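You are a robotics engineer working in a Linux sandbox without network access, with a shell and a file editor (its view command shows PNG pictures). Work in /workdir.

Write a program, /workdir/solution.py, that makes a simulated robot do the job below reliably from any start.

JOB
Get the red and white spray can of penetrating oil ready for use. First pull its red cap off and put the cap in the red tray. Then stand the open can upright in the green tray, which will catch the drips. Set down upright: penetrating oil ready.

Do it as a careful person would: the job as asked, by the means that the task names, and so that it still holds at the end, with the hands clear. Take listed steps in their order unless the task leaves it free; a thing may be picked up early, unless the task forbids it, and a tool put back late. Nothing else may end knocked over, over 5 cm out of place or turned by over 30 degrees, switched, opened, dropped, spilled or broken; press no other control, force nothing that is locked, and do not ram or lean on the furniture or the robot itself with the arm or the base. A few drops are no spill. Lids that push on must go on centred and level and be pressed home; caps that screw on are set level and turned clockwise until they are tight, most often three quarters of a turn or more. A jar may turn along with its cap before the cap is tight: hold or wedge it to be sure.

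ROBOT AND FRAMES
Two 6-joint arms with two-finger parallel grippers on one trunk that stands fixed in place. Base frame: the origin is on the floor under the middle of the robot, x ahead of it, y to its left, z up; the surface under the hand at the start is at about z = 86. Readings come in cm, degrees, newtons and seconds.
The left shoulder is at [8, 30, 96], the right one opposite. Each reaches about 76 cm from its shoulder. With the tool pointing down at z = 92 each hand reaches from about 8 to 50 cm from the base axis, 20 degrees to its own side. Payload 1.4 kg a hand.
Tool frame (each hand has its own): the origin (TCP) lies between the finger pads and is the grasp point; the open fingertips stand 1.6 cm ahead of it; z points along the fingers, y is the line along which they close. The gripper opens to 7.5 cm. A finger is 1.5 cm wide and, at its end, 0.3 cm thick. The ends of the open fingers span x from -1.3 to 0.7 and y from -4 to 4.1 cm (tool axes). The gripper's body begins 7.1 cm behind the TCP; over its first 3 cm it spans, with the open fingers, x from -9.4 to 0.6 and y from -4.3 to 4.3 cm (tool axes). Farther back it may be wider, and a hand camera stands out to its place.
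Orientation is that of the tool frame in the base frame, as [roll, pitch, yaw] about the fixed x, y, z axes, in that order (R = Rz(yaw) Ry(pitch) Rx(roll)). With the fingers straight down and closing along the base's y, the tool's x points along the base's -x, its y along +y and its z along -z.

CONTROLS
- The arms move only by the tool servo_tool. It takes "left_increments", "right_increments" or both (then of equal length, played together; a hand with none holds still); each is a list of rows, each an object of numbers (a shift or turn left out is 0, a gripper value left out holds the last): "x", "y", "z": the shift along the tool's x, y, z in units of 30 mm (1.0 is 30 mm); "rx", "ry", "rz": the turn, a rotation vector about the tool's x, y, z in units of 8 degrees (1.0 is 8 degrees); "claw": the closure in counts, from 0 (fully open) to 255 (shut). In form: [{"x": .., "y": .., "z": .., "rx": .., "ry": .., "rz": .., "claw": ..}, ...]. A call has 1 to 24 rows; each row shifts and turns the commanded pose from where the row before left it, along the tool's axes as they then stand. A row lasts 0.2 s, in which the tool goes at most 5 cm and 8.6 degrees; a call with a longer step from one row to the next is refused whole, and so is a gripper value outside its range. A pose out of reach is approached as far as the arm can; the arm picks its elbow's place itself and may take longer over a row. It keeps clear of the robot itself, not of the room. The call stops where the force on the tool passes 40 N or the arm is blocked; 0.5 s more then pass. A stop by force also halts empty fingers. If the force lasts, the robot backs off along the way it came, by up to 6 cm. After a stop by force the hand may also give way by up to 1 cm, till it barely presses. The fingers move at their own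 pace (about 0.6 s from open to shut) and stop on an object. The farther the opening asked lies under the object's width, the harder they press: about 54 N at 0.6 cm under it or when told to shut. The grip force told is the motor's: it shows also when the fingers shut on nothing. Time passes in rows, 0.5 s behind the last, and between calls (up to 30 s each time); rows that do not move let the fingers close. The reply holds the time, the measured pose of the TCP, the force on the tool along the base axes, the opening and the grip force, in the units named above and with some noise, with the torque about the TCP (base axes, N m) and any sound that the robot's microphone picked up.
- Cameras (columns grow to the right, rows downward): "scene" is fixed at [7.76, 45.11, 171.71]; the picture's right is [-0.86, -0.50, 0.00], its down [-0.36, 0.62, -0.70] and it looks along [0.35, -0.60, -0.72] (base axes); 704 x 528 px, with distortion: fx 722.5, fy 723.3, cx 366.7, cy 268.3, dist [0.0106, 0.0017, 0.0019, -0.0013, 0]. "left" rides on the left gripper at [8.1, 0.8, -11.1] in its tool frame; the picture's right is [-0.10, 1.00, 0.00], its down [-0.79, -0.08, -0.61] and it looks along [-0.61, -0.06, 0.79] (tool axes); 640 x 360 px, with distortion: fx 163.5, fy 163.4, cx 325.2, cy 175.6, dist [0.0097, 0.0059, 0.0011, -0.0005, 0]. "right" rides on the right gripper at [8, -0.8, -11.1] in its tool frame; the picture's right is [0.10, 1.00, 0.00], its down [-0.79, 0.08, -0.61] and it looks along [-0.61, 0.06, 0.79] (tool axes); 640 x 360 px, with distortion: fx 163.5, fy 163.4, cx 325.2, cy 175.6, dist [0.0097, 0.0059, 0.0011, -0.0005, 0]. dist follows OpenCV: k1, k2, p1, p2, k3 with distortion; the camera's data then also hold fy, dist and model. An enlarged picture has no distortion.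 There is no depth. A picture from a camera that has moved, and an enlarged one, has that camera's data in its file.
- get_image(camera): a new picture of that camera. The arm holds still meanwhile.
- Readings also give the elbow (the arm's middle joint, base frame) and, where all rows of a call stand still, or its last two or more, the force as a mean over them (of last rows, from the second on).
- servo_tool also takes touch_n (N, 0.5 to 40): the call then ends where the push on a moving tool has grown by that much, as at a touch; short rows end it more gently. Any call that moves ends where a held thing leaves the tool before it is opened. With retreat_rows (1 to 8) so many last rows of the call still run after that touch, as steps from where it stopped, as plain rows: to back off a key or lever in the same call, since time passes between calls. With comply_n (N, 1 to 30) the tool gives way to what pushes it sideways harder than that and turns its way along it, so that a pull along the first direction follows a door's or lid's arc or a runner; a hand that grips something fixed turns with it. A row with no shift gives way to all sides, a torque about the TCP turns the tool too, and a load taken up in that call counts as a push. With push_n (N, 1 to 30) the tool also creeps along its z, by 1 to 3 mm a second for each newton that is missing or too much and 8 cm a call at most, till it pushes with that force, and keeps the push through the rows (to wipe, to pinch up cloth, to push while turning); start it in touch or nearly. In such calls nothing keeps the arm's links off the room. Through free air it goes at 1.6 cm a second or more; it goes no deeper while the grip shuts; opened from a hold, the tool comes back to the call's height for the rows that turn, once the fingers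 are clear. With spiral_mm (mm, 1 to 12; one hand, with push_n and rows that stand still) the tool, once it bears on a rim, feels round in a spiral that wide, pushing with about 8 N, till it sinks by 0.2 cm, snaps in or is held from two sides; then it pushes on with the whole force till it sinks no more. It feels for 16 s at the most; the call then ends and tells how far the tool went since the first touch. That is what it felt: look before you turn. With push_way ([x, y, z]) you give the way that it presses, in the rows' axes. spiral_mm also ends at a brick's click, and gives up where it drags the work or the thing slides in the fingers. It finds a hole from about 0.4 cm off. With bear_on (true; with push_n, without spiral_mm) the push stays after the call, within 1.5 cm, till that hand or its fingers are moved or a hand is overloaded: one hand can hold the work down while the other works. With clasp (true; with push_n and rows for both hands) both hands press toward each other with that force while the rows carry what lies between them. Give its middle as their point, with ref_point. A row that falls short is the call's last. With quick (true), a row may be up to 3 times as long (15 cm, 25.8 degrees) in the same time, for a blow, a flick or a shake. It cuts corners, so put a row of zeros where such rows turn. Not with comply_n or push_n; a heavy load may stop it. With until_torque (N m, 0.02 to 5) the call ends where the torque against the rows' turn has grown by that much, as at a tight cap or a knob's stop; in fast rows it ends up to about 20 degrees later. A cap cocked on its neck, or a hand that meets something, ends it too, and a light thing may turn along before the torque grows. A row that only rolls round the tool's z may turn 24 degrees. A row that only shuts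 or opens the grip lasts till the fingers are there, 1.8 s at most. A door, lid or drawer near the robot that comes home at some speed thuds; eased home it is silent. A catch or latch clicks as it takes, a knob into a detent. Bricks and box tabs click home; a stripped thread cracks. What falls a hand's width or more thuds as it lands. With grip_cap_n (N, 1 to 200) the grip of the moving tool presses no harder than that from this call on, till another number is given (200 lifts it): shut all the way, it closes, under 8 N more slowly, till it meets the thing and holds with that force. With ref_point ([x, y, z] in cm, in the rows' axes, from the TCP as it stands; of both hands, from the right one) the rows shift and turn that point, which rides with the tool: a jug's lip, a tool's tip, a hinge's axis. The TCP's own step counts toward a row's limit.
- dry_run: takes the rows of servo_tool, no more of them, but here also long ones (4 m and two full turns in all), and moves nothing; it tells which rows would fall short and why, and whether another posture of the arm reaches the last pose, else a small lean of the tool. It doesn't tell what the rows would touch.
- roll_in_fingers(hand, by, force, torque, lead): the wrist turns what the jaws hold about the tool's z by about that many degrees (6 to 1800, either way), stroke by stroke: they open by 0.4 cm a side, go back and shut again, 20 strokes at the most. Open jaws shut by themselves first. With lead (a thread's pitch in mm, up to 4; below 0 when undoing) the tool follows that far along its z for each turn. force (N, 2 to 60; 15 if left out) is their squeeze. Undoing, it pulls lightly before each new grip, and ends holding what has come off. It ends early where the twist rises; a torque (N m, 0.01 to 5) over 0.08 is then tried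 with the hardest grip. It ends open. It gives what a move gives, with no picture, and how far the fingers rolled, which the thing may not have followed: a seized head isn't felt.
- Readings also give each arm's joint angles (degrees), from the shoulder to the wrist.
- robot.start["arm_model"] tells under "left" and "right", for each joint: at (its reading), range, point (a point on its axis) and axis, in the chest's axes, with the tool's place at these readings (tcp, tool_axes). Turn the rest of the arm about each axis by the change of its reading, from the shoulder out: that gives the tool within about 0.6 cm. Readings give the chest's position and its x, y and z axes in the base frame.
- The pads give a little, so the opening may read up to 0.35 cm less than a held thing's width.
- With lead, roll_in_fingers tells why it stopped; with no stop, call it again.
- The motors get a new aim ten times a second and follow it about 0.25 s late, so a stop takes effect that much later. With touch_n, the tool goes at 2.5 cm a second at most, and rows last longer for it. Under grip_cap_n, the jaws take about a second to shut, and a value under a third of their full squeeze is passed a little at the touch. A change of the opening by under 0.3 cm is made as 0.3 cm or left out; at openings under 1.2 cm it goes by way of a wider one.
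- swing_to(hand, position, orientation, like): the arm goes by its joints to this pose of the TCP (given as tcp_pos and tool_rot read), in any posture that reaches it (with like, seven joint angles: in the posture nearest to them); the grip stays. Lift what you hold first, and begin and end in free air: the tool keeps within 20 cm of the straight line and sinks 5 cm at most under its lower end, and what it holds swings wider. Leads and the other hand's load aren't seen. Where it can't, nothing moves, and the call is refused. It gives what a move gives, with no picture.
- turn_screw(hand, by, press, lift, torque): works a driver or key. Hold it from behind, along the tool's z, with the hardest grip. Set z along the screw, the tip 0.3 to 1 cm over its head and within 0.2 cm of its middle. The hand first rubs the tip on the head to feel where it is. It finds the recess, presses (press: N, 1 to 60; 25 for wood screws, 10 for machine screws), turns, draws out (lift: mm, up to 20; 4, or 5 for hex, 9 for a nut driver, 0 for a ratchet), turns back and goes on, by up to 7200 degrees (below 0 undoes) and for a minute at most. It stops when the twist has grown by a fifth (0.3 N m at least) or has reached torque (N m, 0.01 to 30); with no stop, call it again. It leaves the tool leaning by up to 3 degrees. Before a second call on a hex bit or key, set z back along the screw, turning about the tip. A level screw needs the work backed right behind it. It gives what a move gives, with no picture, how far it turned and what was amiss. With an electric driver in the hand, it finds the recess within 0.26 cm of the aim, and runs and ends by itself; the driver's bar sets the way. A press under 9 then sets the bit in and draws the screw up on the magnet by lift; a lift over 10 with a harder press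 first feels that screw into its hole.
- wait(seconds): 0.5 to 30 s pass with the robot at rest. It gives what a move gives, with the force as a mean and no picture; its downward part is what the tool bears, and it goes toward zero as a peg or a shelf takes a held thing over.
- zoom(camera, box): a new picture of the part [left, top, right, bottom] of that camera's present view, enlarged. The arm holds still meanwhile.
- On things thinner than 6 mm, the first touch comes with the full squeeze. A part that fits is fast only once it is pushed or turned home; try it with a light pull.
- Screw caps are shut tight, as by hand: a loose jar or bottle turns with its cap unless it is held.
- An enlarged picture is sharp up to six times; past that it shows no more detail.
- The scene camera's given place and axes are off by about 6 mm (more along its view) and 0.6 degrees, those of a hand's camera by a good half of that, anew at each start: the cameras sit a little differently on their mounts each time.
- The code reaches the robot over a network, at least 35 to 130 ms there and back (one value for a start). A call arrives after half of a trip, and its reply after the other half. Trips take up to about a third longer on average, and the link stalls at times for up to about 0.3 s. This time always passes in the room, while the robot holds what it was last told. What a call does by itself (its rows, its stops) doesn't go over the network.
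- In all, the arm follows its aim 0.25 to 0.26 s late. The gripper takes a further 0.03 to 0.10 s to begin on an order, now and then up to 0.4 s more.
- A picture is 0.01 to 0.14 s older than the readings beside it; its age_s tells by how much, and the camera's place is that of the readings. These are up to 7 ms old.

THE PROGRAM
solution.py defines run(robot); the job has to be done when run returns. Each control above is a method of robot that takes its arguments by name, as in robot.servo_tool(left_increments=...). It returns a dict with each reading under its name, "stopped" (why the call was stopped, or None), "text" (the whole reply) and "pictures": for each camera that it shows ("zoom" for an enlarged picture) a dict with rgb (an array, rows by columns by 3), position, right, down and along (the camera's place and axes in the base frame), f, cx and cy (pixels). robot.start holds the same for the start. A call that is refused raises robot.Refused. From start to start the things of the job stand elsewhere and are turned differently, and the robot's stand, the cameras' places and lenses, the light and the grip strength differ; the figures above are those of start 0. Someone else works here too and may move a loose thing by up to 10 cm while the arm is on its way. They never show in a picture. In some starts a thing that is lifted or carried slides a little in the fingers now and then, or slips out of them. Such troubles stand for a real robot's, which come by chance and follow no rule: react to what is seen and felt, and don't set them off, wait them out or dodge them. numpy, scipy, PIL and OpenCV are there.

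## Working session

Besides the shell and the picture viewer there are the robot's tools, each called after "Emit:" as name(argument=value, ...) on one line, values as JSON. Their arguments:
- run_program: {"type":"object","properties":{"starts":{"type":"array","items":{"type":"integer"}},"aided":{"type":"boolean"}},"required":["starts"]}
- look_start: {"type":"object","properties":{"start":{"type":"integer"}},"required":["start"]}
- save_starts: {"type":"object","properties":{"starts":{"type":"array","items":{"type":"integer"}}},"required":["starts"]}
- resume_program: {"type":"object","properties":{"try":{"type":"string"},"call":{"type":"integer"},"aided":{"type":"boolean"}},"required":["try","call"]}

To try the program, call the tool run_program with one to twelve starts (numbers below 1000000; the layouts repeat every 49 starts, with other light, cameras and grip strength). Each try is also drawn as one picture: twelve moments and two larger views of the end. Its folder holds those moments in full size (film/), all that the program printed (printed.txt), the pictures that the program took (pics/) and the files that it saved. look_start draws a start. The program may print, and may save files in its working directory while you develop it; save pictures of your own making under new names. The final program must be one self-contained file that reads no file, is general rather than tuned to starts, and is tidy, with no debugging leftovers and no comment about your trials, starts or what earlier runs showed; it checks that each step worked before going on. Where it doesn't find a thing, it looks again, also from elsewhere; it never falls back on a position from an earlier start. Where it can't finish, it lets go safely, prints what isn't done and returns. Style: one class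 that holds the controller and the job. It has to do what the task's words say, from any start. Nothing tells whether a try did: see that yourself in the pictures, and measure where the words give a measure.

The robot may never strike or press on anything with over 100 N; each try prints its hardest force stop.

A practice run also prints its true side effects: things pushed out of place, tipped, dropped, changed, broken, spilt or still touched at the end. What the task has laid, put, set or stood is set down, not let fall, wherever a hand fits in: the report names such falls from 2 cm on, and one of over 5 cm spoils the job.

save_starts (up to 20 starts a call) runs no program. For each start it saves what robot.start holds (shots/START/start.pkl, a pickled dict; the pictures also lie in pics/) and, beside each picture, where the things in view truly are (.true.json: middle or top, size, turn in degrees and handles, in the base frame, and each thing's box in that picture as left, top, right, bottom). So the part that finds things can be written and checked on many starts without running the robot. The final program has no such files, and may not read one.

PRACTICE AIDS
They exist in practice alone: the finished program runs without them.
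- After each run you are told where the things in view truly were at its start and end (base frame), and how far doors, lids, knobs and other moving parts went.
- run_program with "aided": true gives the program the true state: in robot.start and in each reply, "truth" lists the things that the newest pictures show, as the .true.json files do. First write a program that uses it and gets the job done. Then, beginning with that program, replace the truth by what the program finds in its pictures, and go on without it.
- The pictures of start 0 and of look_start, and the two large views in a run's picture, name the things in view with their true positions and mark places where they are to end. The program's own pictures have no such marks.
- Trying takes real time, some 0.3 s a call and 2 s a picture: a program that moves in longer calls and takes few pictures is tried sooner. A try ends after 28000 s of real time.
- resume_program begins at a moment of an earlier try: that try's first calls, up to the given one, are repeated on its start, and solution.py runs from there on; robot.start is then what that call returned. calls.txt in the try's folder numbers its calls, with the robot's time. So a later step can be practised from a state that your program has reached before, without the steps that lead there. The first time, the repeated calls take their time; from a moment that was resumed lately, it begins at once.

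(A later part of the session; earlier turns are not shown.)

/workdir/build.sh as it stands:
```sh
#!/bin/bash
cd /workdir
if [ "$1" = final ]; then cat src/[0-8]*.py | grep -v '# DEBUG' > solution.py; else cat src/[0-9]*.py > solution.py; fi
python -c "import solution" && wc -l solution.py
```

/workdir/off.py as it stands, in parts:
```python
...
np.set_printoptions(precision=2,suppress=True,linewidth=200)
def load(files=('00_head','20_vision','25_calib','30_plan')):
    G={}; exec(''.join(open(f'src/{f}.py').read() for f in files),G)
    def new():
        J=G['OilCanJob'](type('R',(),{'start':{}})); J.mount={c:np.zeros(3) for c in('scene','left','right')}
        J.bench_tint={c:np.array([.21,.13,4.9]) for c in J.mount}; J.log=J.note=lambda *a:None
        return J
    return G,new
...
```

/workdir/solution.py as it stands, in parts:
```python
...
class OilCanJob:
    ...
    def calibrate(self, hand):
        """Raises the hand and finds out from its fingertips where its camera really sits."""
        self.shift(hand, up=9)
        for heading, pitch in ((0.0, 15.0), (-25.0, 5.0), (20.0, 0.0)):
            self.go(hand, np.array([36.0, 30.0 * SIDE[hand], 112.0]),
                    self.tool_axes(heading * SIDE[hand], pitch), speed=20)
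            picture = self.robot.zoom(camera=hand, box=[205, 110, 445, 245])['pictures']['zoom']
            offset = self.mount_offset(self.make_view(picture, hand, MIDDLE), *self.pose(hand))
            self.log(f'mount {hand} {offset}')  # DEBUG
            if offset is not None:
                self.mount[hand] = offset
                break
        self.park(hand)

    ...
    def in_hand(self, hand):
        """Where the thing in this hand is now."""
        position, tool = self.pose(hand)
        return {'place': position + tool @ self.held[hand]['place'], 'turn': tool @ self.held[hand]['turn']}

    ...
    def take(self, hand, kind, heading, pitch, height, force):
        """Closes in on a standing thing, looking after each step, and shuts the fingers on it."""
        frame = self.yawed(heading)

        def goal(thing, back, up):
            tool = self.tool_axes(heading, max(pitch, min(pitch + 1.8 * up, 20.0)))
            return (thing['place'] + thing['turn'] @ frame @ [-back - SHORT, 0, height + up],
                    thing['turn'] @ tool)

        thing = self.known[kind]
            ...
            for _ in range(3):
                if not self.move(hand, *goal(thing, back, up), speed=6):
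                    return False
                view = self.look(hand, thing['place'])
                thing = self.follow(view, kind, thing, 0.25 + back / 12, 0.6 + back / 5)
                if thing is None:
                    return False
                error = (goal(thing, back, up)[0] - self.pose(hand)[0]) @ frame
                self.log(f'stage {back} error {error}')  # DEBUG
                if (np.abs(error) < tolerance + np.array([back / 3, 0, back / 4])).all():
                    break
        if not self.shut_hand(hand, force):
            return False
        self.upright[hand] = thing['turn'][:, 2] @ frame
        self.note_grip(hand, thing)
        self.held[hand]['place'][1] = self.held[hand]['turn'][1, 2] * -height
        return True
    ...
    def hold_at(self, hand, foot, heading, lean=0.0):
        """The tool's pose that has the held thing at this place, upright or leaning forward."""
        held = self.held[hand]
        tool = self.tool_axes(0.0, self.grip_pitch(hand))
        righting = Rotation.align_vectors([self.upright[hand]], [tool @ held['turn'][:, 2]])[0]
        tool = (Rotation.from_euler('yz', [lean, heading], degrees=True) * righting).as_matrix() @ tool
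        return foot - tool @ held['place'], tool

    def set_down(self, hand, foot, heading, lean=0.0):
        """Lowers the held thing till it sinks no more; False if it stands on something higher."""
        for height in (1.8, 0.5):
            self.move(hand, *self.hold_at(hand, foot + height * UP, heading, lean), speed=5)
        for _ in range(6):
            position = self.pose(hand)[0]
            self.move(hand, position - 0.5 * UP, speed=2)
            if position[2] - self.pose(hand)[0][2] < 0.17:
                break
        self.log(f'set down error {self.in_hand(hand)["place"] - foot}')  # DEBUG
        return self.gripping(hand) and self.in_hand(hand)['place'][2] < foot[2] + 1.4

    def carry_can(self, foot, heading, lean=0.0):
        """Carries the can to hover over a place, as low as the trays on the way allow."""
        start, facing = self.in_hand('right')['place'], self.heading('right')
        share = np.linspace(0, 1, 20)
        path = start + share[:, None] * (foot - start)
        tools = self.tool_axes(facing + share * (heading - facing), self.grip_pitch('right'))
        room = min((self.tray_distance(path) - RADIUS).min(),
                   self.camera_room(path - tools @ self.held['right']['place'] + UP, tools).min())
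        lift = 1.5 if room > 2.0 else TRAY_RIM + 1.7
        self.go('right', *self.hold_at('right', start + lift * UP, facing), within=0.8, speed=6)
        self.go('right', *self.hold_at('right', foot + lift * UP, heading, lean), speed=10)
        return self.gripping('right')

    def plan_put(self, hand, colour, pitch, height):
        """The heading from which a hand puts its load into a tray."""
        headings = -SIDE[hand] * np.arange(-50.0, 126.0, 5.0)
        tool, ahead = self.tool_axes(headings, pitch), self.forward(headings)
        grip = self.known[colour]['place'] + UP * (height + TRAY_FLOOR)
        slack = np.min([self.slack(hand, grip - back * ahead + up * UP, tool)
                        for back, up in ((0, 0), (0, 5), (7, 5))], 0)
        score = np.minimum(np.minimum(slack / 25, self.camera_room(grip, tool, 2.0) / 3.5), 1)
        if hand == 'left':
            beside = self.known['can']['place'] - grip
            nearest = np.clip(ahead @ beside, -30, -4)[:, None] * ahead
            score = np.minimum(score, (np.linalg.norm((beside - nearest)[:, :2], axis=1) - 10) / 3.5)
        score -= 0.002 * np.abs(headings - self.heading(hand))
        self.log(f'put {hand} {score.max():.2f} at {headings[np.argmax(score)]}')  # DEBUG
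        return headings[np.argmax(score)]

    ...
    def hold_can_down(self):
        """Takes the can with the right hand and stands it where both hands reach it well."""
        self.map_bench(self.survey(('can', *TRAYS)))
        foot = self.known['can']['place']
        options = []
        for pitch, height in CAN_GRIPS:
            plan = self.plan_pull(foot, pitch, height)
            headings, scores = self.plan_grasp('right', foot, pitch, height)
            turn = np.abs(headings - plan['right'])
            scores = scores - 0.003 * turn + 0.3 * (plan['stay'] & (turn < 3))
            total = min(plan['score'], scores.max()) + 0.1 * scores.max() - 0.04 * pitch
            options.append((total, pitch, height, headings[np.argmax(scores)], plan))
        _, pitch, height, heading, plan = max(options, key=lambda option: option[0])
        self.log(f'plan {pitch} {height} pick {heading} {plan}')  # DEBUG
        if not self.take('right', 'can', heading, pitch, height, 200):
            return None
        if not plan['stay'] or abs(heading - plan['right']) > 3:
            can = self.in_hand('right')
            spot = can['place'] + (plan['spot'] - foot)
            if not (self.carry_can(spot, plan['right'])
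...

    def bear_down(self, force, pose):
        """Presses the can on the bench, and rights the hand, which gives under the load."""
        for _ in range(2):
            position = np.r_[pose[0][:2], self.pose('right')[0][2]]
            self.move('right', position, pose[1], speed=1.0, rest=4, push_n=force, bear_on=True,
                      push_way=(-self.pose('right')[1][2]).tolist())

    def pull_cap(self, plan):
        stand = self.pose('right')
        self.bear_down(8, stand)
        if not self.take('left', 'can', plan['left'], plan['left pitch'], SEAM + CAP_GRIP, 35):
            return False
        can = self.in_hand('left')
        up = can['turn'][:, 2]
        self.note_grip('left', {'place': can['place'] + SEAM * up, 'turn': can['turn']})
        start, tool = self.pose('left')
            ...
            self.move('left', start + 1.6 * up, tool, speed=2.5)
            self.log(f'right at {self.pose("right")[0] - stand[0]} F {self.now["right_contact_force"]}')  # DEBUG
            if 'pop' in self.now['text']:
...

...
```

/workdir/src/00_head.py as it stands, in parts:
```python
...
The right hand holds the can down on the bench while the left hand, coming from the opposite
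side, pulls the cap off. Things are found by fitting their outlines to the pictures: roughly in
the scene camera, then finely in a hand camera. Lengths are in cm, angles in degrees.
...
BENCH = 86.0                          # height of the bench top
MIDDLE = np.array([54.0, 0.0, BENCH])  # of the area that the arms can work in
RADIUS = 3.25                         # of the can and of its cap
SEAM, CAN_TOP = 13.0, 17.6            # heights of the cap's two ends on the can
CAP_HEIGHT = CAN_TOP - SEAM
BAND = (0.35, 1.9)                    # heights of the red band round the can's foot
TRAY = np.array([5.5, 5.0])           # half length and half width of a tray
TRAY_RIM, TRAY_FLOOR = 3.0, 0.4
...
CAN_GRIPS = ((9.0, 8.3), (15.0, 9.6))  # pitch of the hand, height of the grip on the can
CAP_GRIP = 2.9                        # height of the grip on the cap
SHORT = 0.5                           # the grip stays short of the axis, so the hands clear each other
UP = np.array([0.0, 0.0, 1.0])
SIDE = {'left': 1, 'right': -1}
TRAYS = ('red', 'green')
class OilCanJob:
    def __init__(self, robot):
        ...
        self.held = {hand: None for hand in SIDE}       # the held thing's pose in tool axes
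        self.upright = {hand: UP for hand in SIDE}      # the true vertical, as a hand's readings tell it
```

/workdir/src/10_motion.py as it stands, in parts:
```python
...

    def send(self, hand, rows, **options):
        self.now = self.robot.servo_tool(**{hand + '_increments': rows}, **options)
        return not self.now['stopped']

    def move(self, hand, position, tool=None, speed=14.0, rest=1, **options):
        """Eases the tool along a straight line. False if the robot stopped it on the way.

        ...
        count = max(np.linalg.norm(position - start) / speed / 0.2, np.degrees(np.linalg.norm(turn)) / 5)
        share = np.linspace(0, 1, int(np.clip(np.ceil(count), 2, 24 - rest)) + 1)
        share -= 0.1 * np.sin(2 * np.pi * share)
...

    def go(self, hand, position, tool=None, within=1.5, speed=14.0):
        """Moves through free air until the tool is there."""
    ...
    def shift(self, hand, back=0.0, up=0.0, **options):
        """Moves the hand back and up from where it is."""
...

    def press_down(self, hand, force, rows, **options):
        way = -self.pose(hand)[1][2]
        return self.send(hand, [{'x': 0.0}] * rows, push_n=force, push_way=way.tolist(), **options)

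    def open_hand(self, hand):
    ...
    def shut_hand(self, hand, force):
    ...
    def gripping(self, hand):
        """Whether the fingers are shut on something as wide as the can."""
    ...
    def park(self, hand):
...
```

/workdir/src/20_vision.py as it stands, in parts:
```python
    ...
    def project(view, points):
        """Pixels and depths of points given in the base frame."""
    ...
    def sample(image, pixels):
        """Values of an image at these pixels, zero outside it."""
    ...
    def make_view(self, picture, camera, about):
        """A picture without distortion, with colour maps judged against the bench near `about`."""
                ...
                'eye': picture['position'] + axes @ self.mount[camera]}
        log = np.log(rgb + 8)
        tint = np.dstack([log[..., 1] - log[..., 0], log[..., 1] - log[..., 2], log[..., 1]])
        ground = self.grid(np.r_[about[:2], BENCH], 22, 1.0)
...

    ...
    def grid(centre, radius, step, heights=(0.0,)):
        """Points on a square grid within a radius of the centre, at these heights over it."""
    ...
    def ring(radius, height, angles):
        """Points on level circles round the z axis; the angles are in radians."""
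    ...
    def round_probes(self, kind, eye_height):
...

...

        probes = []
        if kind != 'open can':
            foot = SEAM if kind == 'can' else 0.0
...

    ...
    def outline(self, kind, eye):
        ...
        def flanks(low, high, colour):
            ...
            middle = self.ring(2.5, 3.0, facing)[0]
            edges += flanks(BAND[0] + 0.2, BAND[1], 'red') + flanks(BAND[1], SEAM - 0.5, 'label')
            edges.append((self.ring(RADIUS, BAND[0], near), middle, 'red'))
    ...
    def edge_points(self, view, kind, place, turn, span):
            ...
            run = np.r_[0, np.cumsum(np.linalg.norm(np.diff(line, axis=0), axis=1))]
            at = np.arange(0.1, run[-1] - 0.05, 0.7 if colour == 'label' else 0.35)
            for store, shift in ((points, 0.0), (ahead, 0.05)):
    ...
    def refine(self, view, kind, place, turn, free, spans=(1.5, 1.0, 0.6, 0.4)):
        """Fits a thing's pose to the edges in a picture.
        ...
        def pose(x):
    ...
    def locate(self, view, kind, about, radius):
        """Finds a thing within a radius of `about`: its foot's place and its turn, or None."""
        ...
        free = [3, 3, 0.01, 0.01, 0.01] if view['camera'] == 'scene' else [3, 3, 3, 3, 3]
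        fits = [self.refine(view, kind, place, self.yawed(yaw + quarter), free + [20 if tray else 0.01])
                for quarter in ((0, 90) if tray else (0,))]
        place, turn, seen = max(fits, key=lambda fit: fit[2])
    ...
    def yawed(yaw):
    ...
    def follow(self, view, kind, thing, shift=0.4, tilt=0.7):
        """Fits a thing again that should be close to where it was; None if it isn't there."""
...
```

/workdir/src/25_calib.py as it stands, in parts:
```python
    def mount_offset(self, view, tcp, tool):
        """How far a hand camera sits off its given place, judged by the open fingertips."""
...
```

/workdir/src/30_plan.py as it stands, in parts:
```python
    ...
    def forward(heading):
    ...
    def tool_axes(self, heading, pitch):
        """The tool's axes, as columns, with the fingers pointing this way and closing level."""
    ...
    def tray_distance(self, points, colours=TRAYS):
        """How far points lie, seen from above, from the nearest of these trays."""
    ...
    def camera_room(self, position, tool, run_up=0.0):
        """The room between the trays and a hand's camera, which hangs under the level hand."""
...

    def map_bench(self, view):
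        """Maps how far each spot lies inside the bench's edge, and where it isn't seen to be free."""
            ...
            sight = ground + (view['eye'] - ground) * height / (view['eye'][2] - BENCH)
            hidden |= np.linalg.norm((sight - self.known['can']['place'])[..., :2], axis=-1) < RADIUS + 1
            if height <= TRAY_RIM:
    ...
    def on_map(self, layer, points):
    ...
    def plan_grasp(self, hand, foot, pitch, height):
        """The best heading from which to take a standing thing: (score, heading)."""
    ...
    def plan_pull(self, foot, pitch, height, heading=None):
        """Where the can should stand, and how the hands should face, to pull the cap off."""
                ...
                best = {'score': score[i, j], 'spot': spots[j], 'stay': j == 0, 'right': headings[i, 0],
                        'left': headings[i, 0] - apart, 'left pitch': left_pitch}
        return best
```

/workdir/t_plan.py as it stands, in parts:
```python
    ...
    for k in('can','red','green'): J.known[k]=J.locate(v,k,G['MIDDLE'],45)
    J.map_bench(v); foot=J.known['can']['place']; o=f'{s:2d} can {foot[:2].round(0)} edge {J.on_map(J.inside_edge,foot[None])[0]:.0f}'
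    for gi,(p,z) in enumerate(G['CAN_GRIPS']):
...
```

View /workdir/v/a.png

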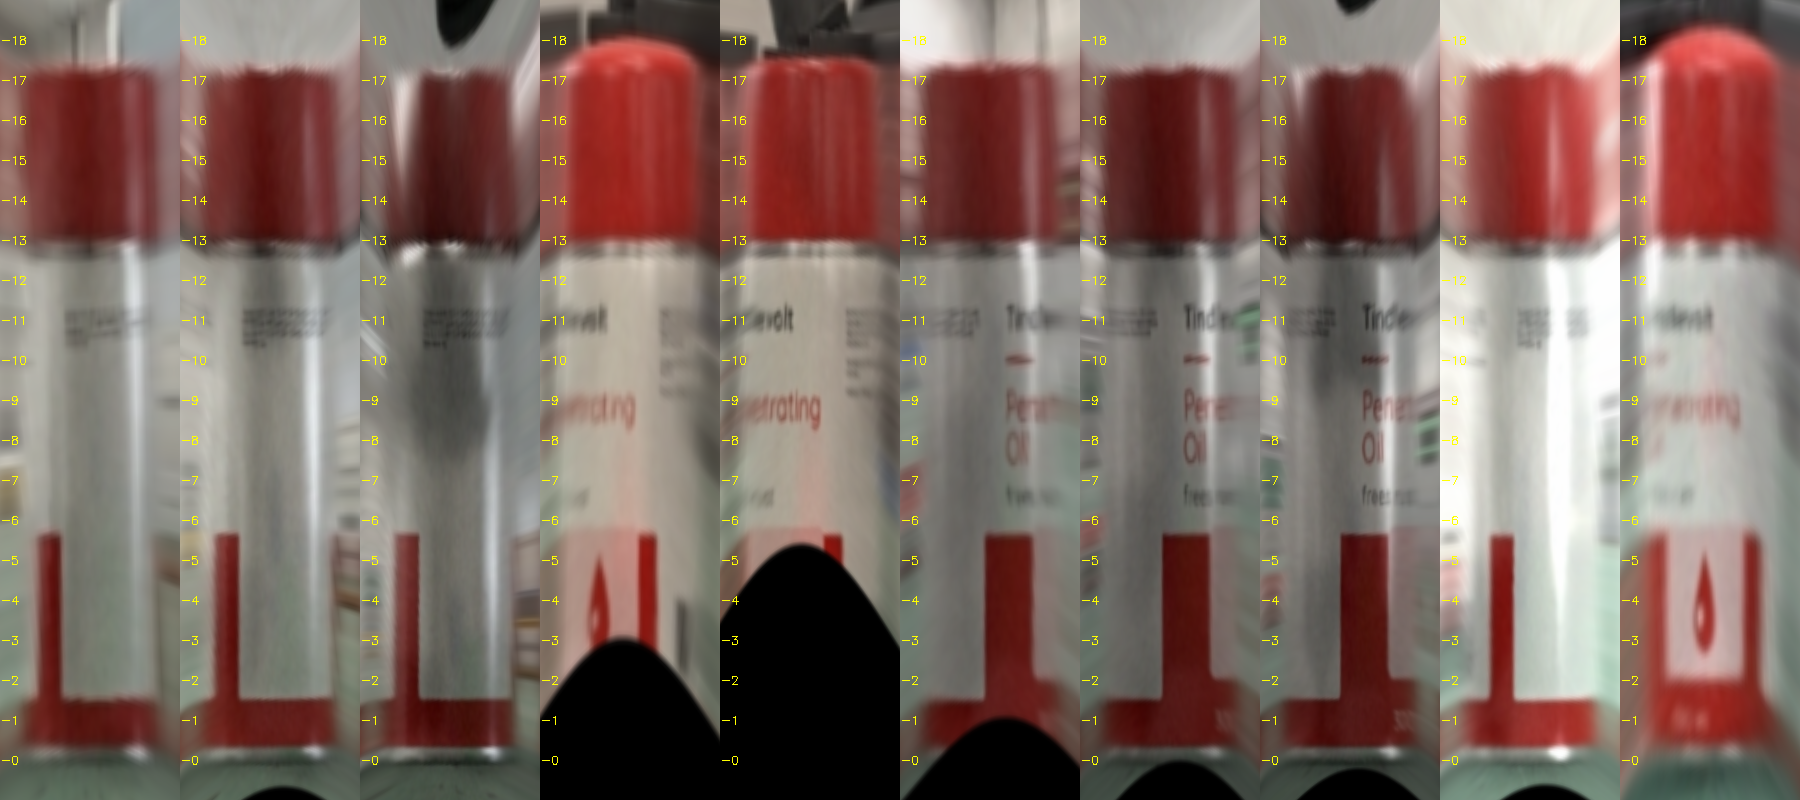

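```bash
cd /workdir && python - <<'E'
s=open('src/00_head.py').read()
s=s.replace("BAND = (0.35, 1.9) ","BAND = (0.35, 1.5) ")
s=s.replace('''readings tell it

''','''readings tell it
        self.inside_edge = self.clutter = None          # maps of the bench
        self.uncapped = self.cap_stowed = self.can_stood = False

''')
open('src/00_head.py','w').write(s)
s=open('src/20_vision.py').read()
s=s.replace("edges += flanks(BAND[0] + 0.2, BAND[1], 'red')","edges += flanks(BAND[0] + 0.1, BAND[1], 'red')")
s=s.replace("at = np.arange(0.1, run[-1] - 0.05, 0.7 if colour == 'label' else 0.35)","at = np.arange(0.1, run[-1] - 0.05, 0.7 if colour == 'label' else min(0.35, run[-1] / 6))")
s=s.replace('''        fits = [self.refine(view, kind, place, self.yawed(yaw + quarter), free + [20 if tray else 0.01])
                for quarter in ((0, 90) if tray else (0,))]''','''        fits = [self.refine(view, kind, place, view['level'] @ self.yawed(yaw + quarter),
                            free + [20 if tray else 0.01]) for quarter in ((0, 90) if tray else (0,))]''')
s=s.replace('''        log = np.log(rgb + 8)
''','''        view['level'] = np.eye(3) if camera == 'scene' else self.level(camera, self.heading(camera))
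        log = np.log(rgb + 8)
''')
s+='''
    def redness(self, view, thing, height):
        """The share of red round the near side of the can or cap at this height."""
        eye = (view['eye'] - thing['place']) @ thing['turn']
        points = self.ring(RADIUS, height, np.arctan2(eye[1], eye[0]) + np.linspace(-0.9, 0.9, 15))
        return self.sample(view['red'], self.project(view, thing['place'] + points @ thing['turn'].T)[0]).mean()
'''
open('src/20_vision.py','w').write(s)
s=open('src/10_motion.py').read()
s=s.replace('''    def send(''','''    def level(self, hand, heading):
        """The tilt that upright things have in this hand's readings, which are some degrees off."""
        return Rotation.align_vectors([self.yawed(heading) @ self.upright[hand]], [UP])[0].as_matrix()

    def send(''')
s=s.replace('''        self.now = self.robot.servo_tool(**{hand + '_increments': rows}, **options)
        return not self.now['stopped']''','''        for first in range(0, len(rows), 24):
            self.now = self.robot.servo_tool(**{hand + '_increments': rows[first:first + 24]}, **options)
            if self.now['stopped']:
                return False
        return True''')
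s=s.replace("int(np.clip(np.ceil(count), 2, 24 - rest)) + 1)","max(int(np.ceil(count)), 2) + 1)")
s=s.replace('''    def press_down(self, hand, force, rows, **options):
        way = -self.pose(hand)[1][2]
        return self.send(hand, [{'x': 0.0}] * rows, push_n=force, push_way=way.tolist(), **options)
''','''    def bear_down(self, force, pose):
        """Presses the can on the bench, and rights the hand, which gives under the load."""
        for _ in range(2):
            position, tool = self.pose('right')
            self.move('right', np.r_[pose[0][:2], position[2]], pose[1], speed=1.0, rest=4,
                      push_n=force, push_way=(-tool[2]).tolist(), bear_on=force > 1)

    def sink(self, hand, most):
        """Lowers the hand in small steps until its load bears on something."""
        for _ in range(int(most / 0.5)):
            position = self.pose(hand)[0]
            self.move(hand, position - 0.5 * UP, speed=2)
            if position[2] - self.pose(hand)[0][2] < 0.15:
                return
''')
open('src/10_motion.py','w').write(s)
s=open('off.py').read()
s=s.replace("'00_head','20_vision'","'00_head','10_motion','20_vision'").replace("{'start':{}}","{'start':{h+k:v for h in('left','right') for k,v in(('_tool_rot',[180,0,180]),('_tcp_pos',[0,0,0]))}}")
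open('off.py','w').write(s)
E
cat > src/40_job.py <<'E'

    def plan_put(self, hand, colour, pitch, height):
        """The heading from which a hand best puts its load into a tray."""
        headings = -SIDE[hand] * np.arange(-50.0, 126.0, 5.0)
        tool, ahead = self.tool_axes(headings, pitch), self.forward(headings)
        grip = self.known[colour]['place'] + UP * (height + TRAY_FLOOR)
        slack = np.min([self.slack(hand, grip - back * ahead + up * UP, tool)
                        for back, up in ((0, 0), (0, 5), (7, 5))], 0)
        score = np.minimum(np.minimum(slack / 25, self.camera_room(grip, tool, 2.0) / 3.5), 1)
        if hand == 'left':
            beside = self.known['open can']['place'] - grip
            nearest = np.clip(ahead @ beside, -30, -4)[:, None] * ahead
            score = np.minimum(score, (np.linalg.norm((beside - nearest)[:, :2], axis=1) - 10) / 3.5)
        score -= 0.002 * np.abs(headings - self.heading(hand))
        self.log(f'put {hand} {score.max():.2f} at {headings[np.argmax(score)]}')  # DEBUG
        return headings[np.argmax(score)]

    # ------------------------------------------------------------------ looking

    def look(self, camera, about=MIDDLE):
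        picture = self.robot.get_image(camera=camera)['pictures'][camera]
        return self.make_view(picture, camera, about)

    def calibrate(self, hand):
        """Raises the hand and finds out from its fingertips where its camera really sits."""
        self.shift(hand, up=9)
        for heading, pitch in ((0.0, 15.0), (-25.0, 5.0), (20.0, 0.0)):
            self.go(hand, np.array([36.0, 30.0 * SIDE[hand], 112.0]),
                    self.tool_axes(heading * SIDE[hand], pitch))
            picture = self.robot.zoom(camera=hand, box=[205, 110, 445, 245])['pictures']['zoom']
            offset = self.mount_offset(self.make_view(picture, hand, MIDDLE), *self.pose(hand))
            self.log(f'mount {hand} {offset}')  # DEBUG
            if offset is not None:
                self.mount[hand] = offset
                break
        self.park(hand)

    def glance(self, kinds):
        """Brings up to date those of these things that the scene camera shows clearly."""
        view = self.look('scene')
        for kind in kinds:
            thing = self.locate(view, kind, np.r_[self.known[kind]['place'][:2], BENCH], 14)
            if thing and thing['score'] > 0.6 and thing['seen'] > 0.35:
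                self.known[kind] = thing

    def survey(self, kind):
        """With the hands free, finds the can and the trays anew, and maps the bench."""
        found = {}
        scene = self.look('scene')
        for camera in ('scene', 'right', 'left'):
            missing = [name for name in (kind, *TRAYS) if name not in found or found[name]['score'] < 0.6]
            if not missing:
                break
            view = scene
            if camera in SIDE:
                side = SIDE[camera]
                self.go(camera, np.array([29.0, 24.0 * side, 107.0]), self.tool_axes(-35.0 * side, 50.0))
                view = self.look(camera)
                self.park(camera)
            for name in missing:
                thing = self.locate(view, name, MIDDLE, 45)
                if thing and (name not in found or thing['score'] > found[name]['score'] + 0.2):
                    found[name] = thing
        if len(found) < 3:
            raise RuntimeError('the can or a tray is not in sight')
        self.known.update(found)
        self.map_bench(scene, found[kind]['place'])

    def in_hand(self, hand):
        """Where the thing in this hand is now."""
        position, tool = self.pose(hand)
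        return {'place': position + tool @ self.held[hand]['place'], 'turn': tool @ self.held[hand]['turn']}

    def note_grip(self, hand, thing):
        position, tool = self.pose(hand)
        self.held[hand] = {'place': (thing['place'] - position) @ tool, 'turn': tool.T @ thing['turn']}

    def check_grip(self, hand):
        """Looks whether the load still sits well in the fingers, and notes how; returns the view."""
        kind, mark = ('cap', CAP_HEIGHT / 2) if hand == 'left' else ('open can', np.mean(BAND))
        if not self.gripping(hand):
            raise RuntimeError(f'the {hand} hand has lost its load')
        view = self.look(hand, self.in_hand(hand)['place'])
        thing = self.follow(view, kind, self.in_hand(hand), 0.6, 3)
        self.log(f'grip {hand}: ' + (f'red {self.redness(view, thing, mark):.2f} moved {(thing["place"] - self.in_hand(hand)["place"]) @ self.yawed(self.heading(hand))}' if thing else 'none'))  # DEBUG
        if thing is None or self.redness(view, thing, mark) < 0.65:
            raise RuntimeError(f'the load has slid in the {hand} hand')
        if np.linalg.norm(thing['place'] - self.in_hand(hand)['place']) > 0.4:
            self.note_grip(hand, thing)
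        return view

    # ------------------------------------------------------------------ taking and putting

    def take(self, hand, kind, heading, pitch, height, force):
        """Closes in on a standing thing, looking after each step, and shuts the fingers on it."""
        frame = self.yawed(heading)

        def goal(thing, back, up):
            tool = self.tool_axes(heading, max(pitch, min(pitch + 1.8 * up, 25.0)))
            return (thing['place'] + thing['turn'] @ frame @ [-back - SHORT, 0, height + up],
                    thing['turn'] @ tool)

        expected = {'place': self.known[kind]['place'], 'turn': self.level(hand, heading)}
        self.go(hand, *goal(expected, 13, 5.5))
        if hand == 'right':
            room = self.camera_room(*goal(expected, 0, 0), 4.0)
            self.glance(TRAYS)
            if self.camera_room(*goal(expected, 0, 0), 4.0) < min(room - 1, 1.5):
                raise RuntimeError('a tray has been moved into the way')
        thing = self.locate(self.look(hand, expected['place']), kind, expected['place'], 14)
        if thing is None or np.linalg.norm((thing['place'] - expected['place'])[:2]) > 4.5:
            raise RuntimeError(f'the {kind} is not where it was')
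        for back, up, tolerance in ((7, 2.8, 1.5), (4, 0.5, 0.6), (2.2, 0, 0.3), (0.9, 0, 0.3), (0, 0, 0.4)):
            for _ in range(3):
                if not self.move(hand, *goal(thing, back, up), speed=6):
                    raise RuntimeError(f'the way to the {kind} is blocked')
                view = self.look(hand, thing['place'])
                thing = self.follow(view, kind, thing, 0.25 + back / 12, 0.6 + back / 5)
                if thing is None or max(self.redness(view, thing, z) for z in (np.mean(BAND), SEAM + 1.5)) < 0.5:
                    raise RuntimeError(f'the {kind} has been moved')
                error = (goal(thing, back, up)[0] - self.pose(hand)[0]) @ frame
                self.log(f'stage {back} error {error}')  # DEBUG
                if (np.abs(error) < tolerance + np.array([back / 3, 0, back / 4 + 0.15])).all():
                    break
        if not self.shut_hand(hand, force):
            raise RuntimeError(f'the fingers missed the {kind}')
        self.upright[hand] = thing['turn'][:, 2] @ frame
        self.note_grip(hand, thing)
        self.held[hand]['place'][1] = self.held[hand]['turn'][1, 2] * -height

    def grip_pitch(self, hand):
        return np.degrees(np.arcsin(-self.held[hand]['turn'][2, 2]))

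    def hold_at(self, hand, foot, heading, lean=0.0):
        """The tool's pose that has the held thing at this place, upright or leaning forward."""
        held = self.held[hand]
        tool = self.tool_axes(0.0, self.grip_pitch(hand))
        righting = Rotation.align_vectors([self.upright[hand]], [tool @ held['turn'][:, 2]])[0]
        tool = (Rotation.from_euler('yz', [lean, heading], degrees=True) * righting).as_matrix() @ tool
        return foot - tool @ held['place'], tool

    def set_down(self, hand, foot, heading, lean=0.0):
        """Lowers the held thing till it stands, and makes sure that it isn't on a rim."""
        for height in (2.0, 0.6):
            self.move(hand, *self.hold_at(hand, foot + height * UP, heading, lean), speed=5)
        self.sink(hand, 3)
        self.log(f'set down error {self.in_hand(hand)["place"] - foot}')  # DEBUG
        if self.in_hand(hand)['place'][2] > foot[2] + 1.5:
            raise RuntimeError('the load came down on something')

    def carry_can(self, foot, heading, lean=0.0):
        """Carries the can to hover over a place, as low as the trays on the way allow."""
        start, facing = self.in_hand('right')['place'], self.heading('right')
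        share = np.linspace(0, 1, 20)
        path = start + share[:, None] * (foot - start)
        tools = self.tool_axes(facing + share * (heading - facing), self.grip_pitch('right'))
        room = min((self.tray_distance(path) - RADIUS).min(),
                   self.camera_room(path - tools @ self.held['right']['place'] + UP, tools).min())
        lift = 1.5 if room > 2.0 else TRAY_RIM + 1.7
        self.go('right', *self.hold_at('right', start + lift * UP, facing), within=0.8, speed=6)
        self.check_grip('right')
        self.go('right', *self.hold_at('right', foot + lift * UP, heading, lean), speed=10)
        return self.check_grip('right')

    def withdraw(self, hand):
        """Opens the fingers and draws them back to where the camera shows what they left."""
        self.open_hand(hand)
        position, tool = self.pose(hand)
        heading, pitch = self.heading(hand), np.degrees(np.arcsin(-tool[2, 2]))
        self.move(hand, position - 3.5 * self.forward(heading) + 2.5 * UP, speed=4)
        self.go(hand, position - 10 * self.forward(heading) + 6.5 * UP, self.tool_axes(heading, max(pitch, 25)))

    def put_aside(self, hand):
        """Stands the load on the nearest free spot of the bench, by feel."""
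        foot, heading = self.in_hand(hand)['place'], self.heading(hand)
        spots = self.grid(foot, 20, 1.0)
        room = np.minimum(self.tray_distance(spots), self.on_map(self.inside_edge, spots) + 1) - RADIUS
        room = np.minimum(room, self.camera_room(*self.hold_at(hand, spots * [1, 1, 0] + BENCH * UP, heading)))
        if hand == 'left':
            room = np.minimum(room, np.linalg.norm((spots - self.known['open can']['place'])[:, :2], axis=1) - 12)
        cost = np.linalg.norm(spots - foot, axis=1) + 10 * np.maximum(1.5 - room, 0)
        spot = spots[np.argmin(cost + 20 * self.on_map(self.clutter, spots))]
        if np.linalg.norm(spot - foot) > 2:
            for place in (foot, spot):
                self.go(hand, *self.hold_at(hand, place + 3 * UP, heading), speed=8)
        self.move(hand, self.pose(hand)[0], self.hold_at(hand, spot, heading)[1])
        self.sink(hand, 25)

    def let_go(self):
        """Sets down what the hands hold and parks them."""
        for hand in SIDE:
            if self.held[hand] and self.gripping(hand) and (self.uncapped or hand == 'right'):
                self.put_aside(hand)
            if self.pose(hand)[0][0] > 28:
                self.withdraw(hand)
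            self.park(hand)

    # ------------------------------------------------------------------ the job

    def hold_can(self):
        """Takes the can with the right hand and stands it where both hands reach it well."""
        self.survey('can')
        foot = self.known['can']['place']
        options = []
        for pitch, height in CAN_GRIPS:
            plan = self.plan_pull(foot, pitch, height)
            headings, scores = self.plan_grasp('right', foot, pitch, height)
            turn = np.abs(headings - plan['right'])
            scores = scores - 0.003 * turn + 0.4 * (plan['stay'] & (turn < 3) & (scores > 0.4))
            total = min(plan['score'], scores.max()) + 0.2 * scores.max() - 0.04 * pitch
            options.append((total, pitch, height, headings[np.argmax(scores)]))
        _, pitch, height, heading = max(options)
        self.take('right', 'can', heading, pitch, height, 200)
        self.glance(('can', *TRAYS))
        foot = self.known['can']['place']
        plan = self.plan_pull(foot, pitch, height)
        self.log(f'plan {pitch} {height} pick {heading} {plan}')  # DEBUG
        if not plan['stay'] or abs(heading - plan['right']) > 7:
            heading = plan['right']
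            spot = self.in_hand('right')['place'] + plan['spot'] - foot
            self.carry_can(spot, heading)
            self.set_down('right', spot, heading)
            self.check_grip('right')
        self.known['can'] = self.known['open can'] = self.in_hand('right')
        return plan['left'], plan['left pitch']

    def pull_cap(self, heading, pitch):
        """Pulls the cap straight up, holding the can down as hard as the pull needs."""
        stand = self.pose('right')
        self.bear_down(8, stand)
        self.take('left', 'can', heading, pitch, SEAM + CAP_GRIP, 35)
        can = self.in_hand('left')
        up = can['turn'][:, 2]
        self.note_grip('left', {'place': can['place'] + SEAM * up, 'turn': can['turn']})
        start, tool = self.pose('left')
        for force in (14, 19, 24, 28, 28):
            self.bear_down(force, stand)
            self.move('left', start + 1.6 * up, tool, speed=2.5)
            self.log(f'right at {self.pose("right")[0] - stand[0]} F {self.now["right_contact_force"]}')  # DEBUG
            if 'pop' in self.now['text']:
                self.uncapped = True
                break
        if self.uncapped:
            self.go('left', start + 5.5 * up, tool, within=0.8, speed=4)
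        self.bear_down(1, stand)
        if not self.uncapped:
            raise RuntimeError('the cap did not come off')
        self.check_grip('left')

    def stow_cap(self):
        self.glance(TRAYS)
        lean = max(0.0, 32 - self.grip_pitch('left'))
        heading = self.plan_put('left', 'red', self.grip_pitch('left') + lean, CAP_GRIP)
        tray = self.known['red']
        self.shift('left', back=9)
        self.go('left', *self.hold_at('left', tray['place'] + 5.5 * UP - 5 * self.forward(heading), heading, lean))
        tray = self.locate(self.check_grip('left'), 'red', tray['place'], 14)
        if tray is None:
            raise RuntimeError('the red tray is not in sight')
        self.upright['left'] = tray['turn'][:, 2] @ self.yawed(heading)
        self.go('left', *self.hold_at('left', tray['place'] + 4.7 * UP, heading, lean), speed=6)
        tray = self.follow(self.look('left', tray['place']), 'red', tray, 0.5, 1.5)
        if tray is None:
            raise RuntimeError('the red tray has been moved')
        self.set_down('left', tray['place'] + TRAY_FLOOR * UP, heading, lean)
        if not self.gripping('left'):
            raise RuntimeError('the cap slipped from the fingers')
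        cap = self.in_hand('left')
        self.withdraw('left')
        tray = self.locate(self.look('left', cap['place']), 'red', cap['place'], 6)
        self.cap_stowed = bool(tray) and np.linalg.norm((tray['place'] - cap['place'])[:2]) < 4
        self.park('left')

    def stand_can(self):
        self.glance(TRAYS)
        heading = self.plan_put('right', 'green', self.grip_pitch('right'), 8.3)
        lean = max(0.0, 20 - self.grip_pitch('right'))
        tray = {'place': np.r_[self.known['green']['place'][:2], self.in_hand('right')['place'][2]],
                'turn': self.level('right', heading) @ self.known['green']['turn']}
        view = self.carry_can(tray['place'] - 6.5 * self.forward(heading), heading, lean)
        self.glance(('green',))
        tray = self.follow(view, 'green', tray, 1.2, 2) or tray
        self.move('right', *self.hold_at('right', tray['place'] + 4.5 * UP, heading), speed=6)
        self.check_grip('right')
        self.look('scene')  # DEBUG
        self.set_down('right', tray['place'] + TRAY_FLOOR * UP, heading)
        can = self.in_hand('right')
        self.withdraw('right')
        view = self.look('right', can['place'])
        tray = self.locate(view, 'green', can['place'], 6)
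        self.locate(view, 'open can', can['place'], 3)
        self.can_stood = bool(tray) and np.linalg.norm((tray['place'] - can['place'])[:2]) < 4
        self.park('right')
        view = self.look('scene')  # DEBUG
        self.locate(view, 'open can', np.r_[can['place'][:2], BENCH], 6)  # DEBUG

    def fetch_can(self):
        self.survey('open can')
        pitch, height = CAN_GRIPS[0]
        headings, scores = self.plan_grasp('right', self.known['open can']['place'], pitch, height)
        self.take('right', 'open can', headings[np.argmax(scores - 0.002 * np.abs(headings - 40))], pitch, height, 200)

    def work(self):
        if not self.uncapped:
            self.pull_cap(*self.hold_can())
        if not self.cap_stowed:
            if not self.held['left']:
                return  # DEBUG
            self.stow_cap()
        if self.cap_stowed:
            if not self.held['right']:
                self.fetch_can()
            self.stand_can()

    def run(self):
        for hand in SIDE:
            self.calibrate(hand)
        for _ in range(4):
            try:
                self.work()
            except (RuntimeError, self.robot.Refused) as setback:
                print(f'Setback: {setback}.')
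                self.log(f'SETBACK {setback}')  # DEBUG
                self.let_go()
            if self.can_stood:
                print('Done.')
                return
        print('FAILED')


def run(robot):
    OilCanJob(robot).run()
E
sed -i "s/def map_bench(self, view):/def map_bench(self, view, can):/; s/(sight - self.known\['can'\]\['place'\])/(sight - can)/" src/30_plan.py
sed -i "s/J.map_bench(v);/J.map_bench(v,J.known['can']['place']);/" t_plan.py
./build.sh
```

```text
937 solution.py
```

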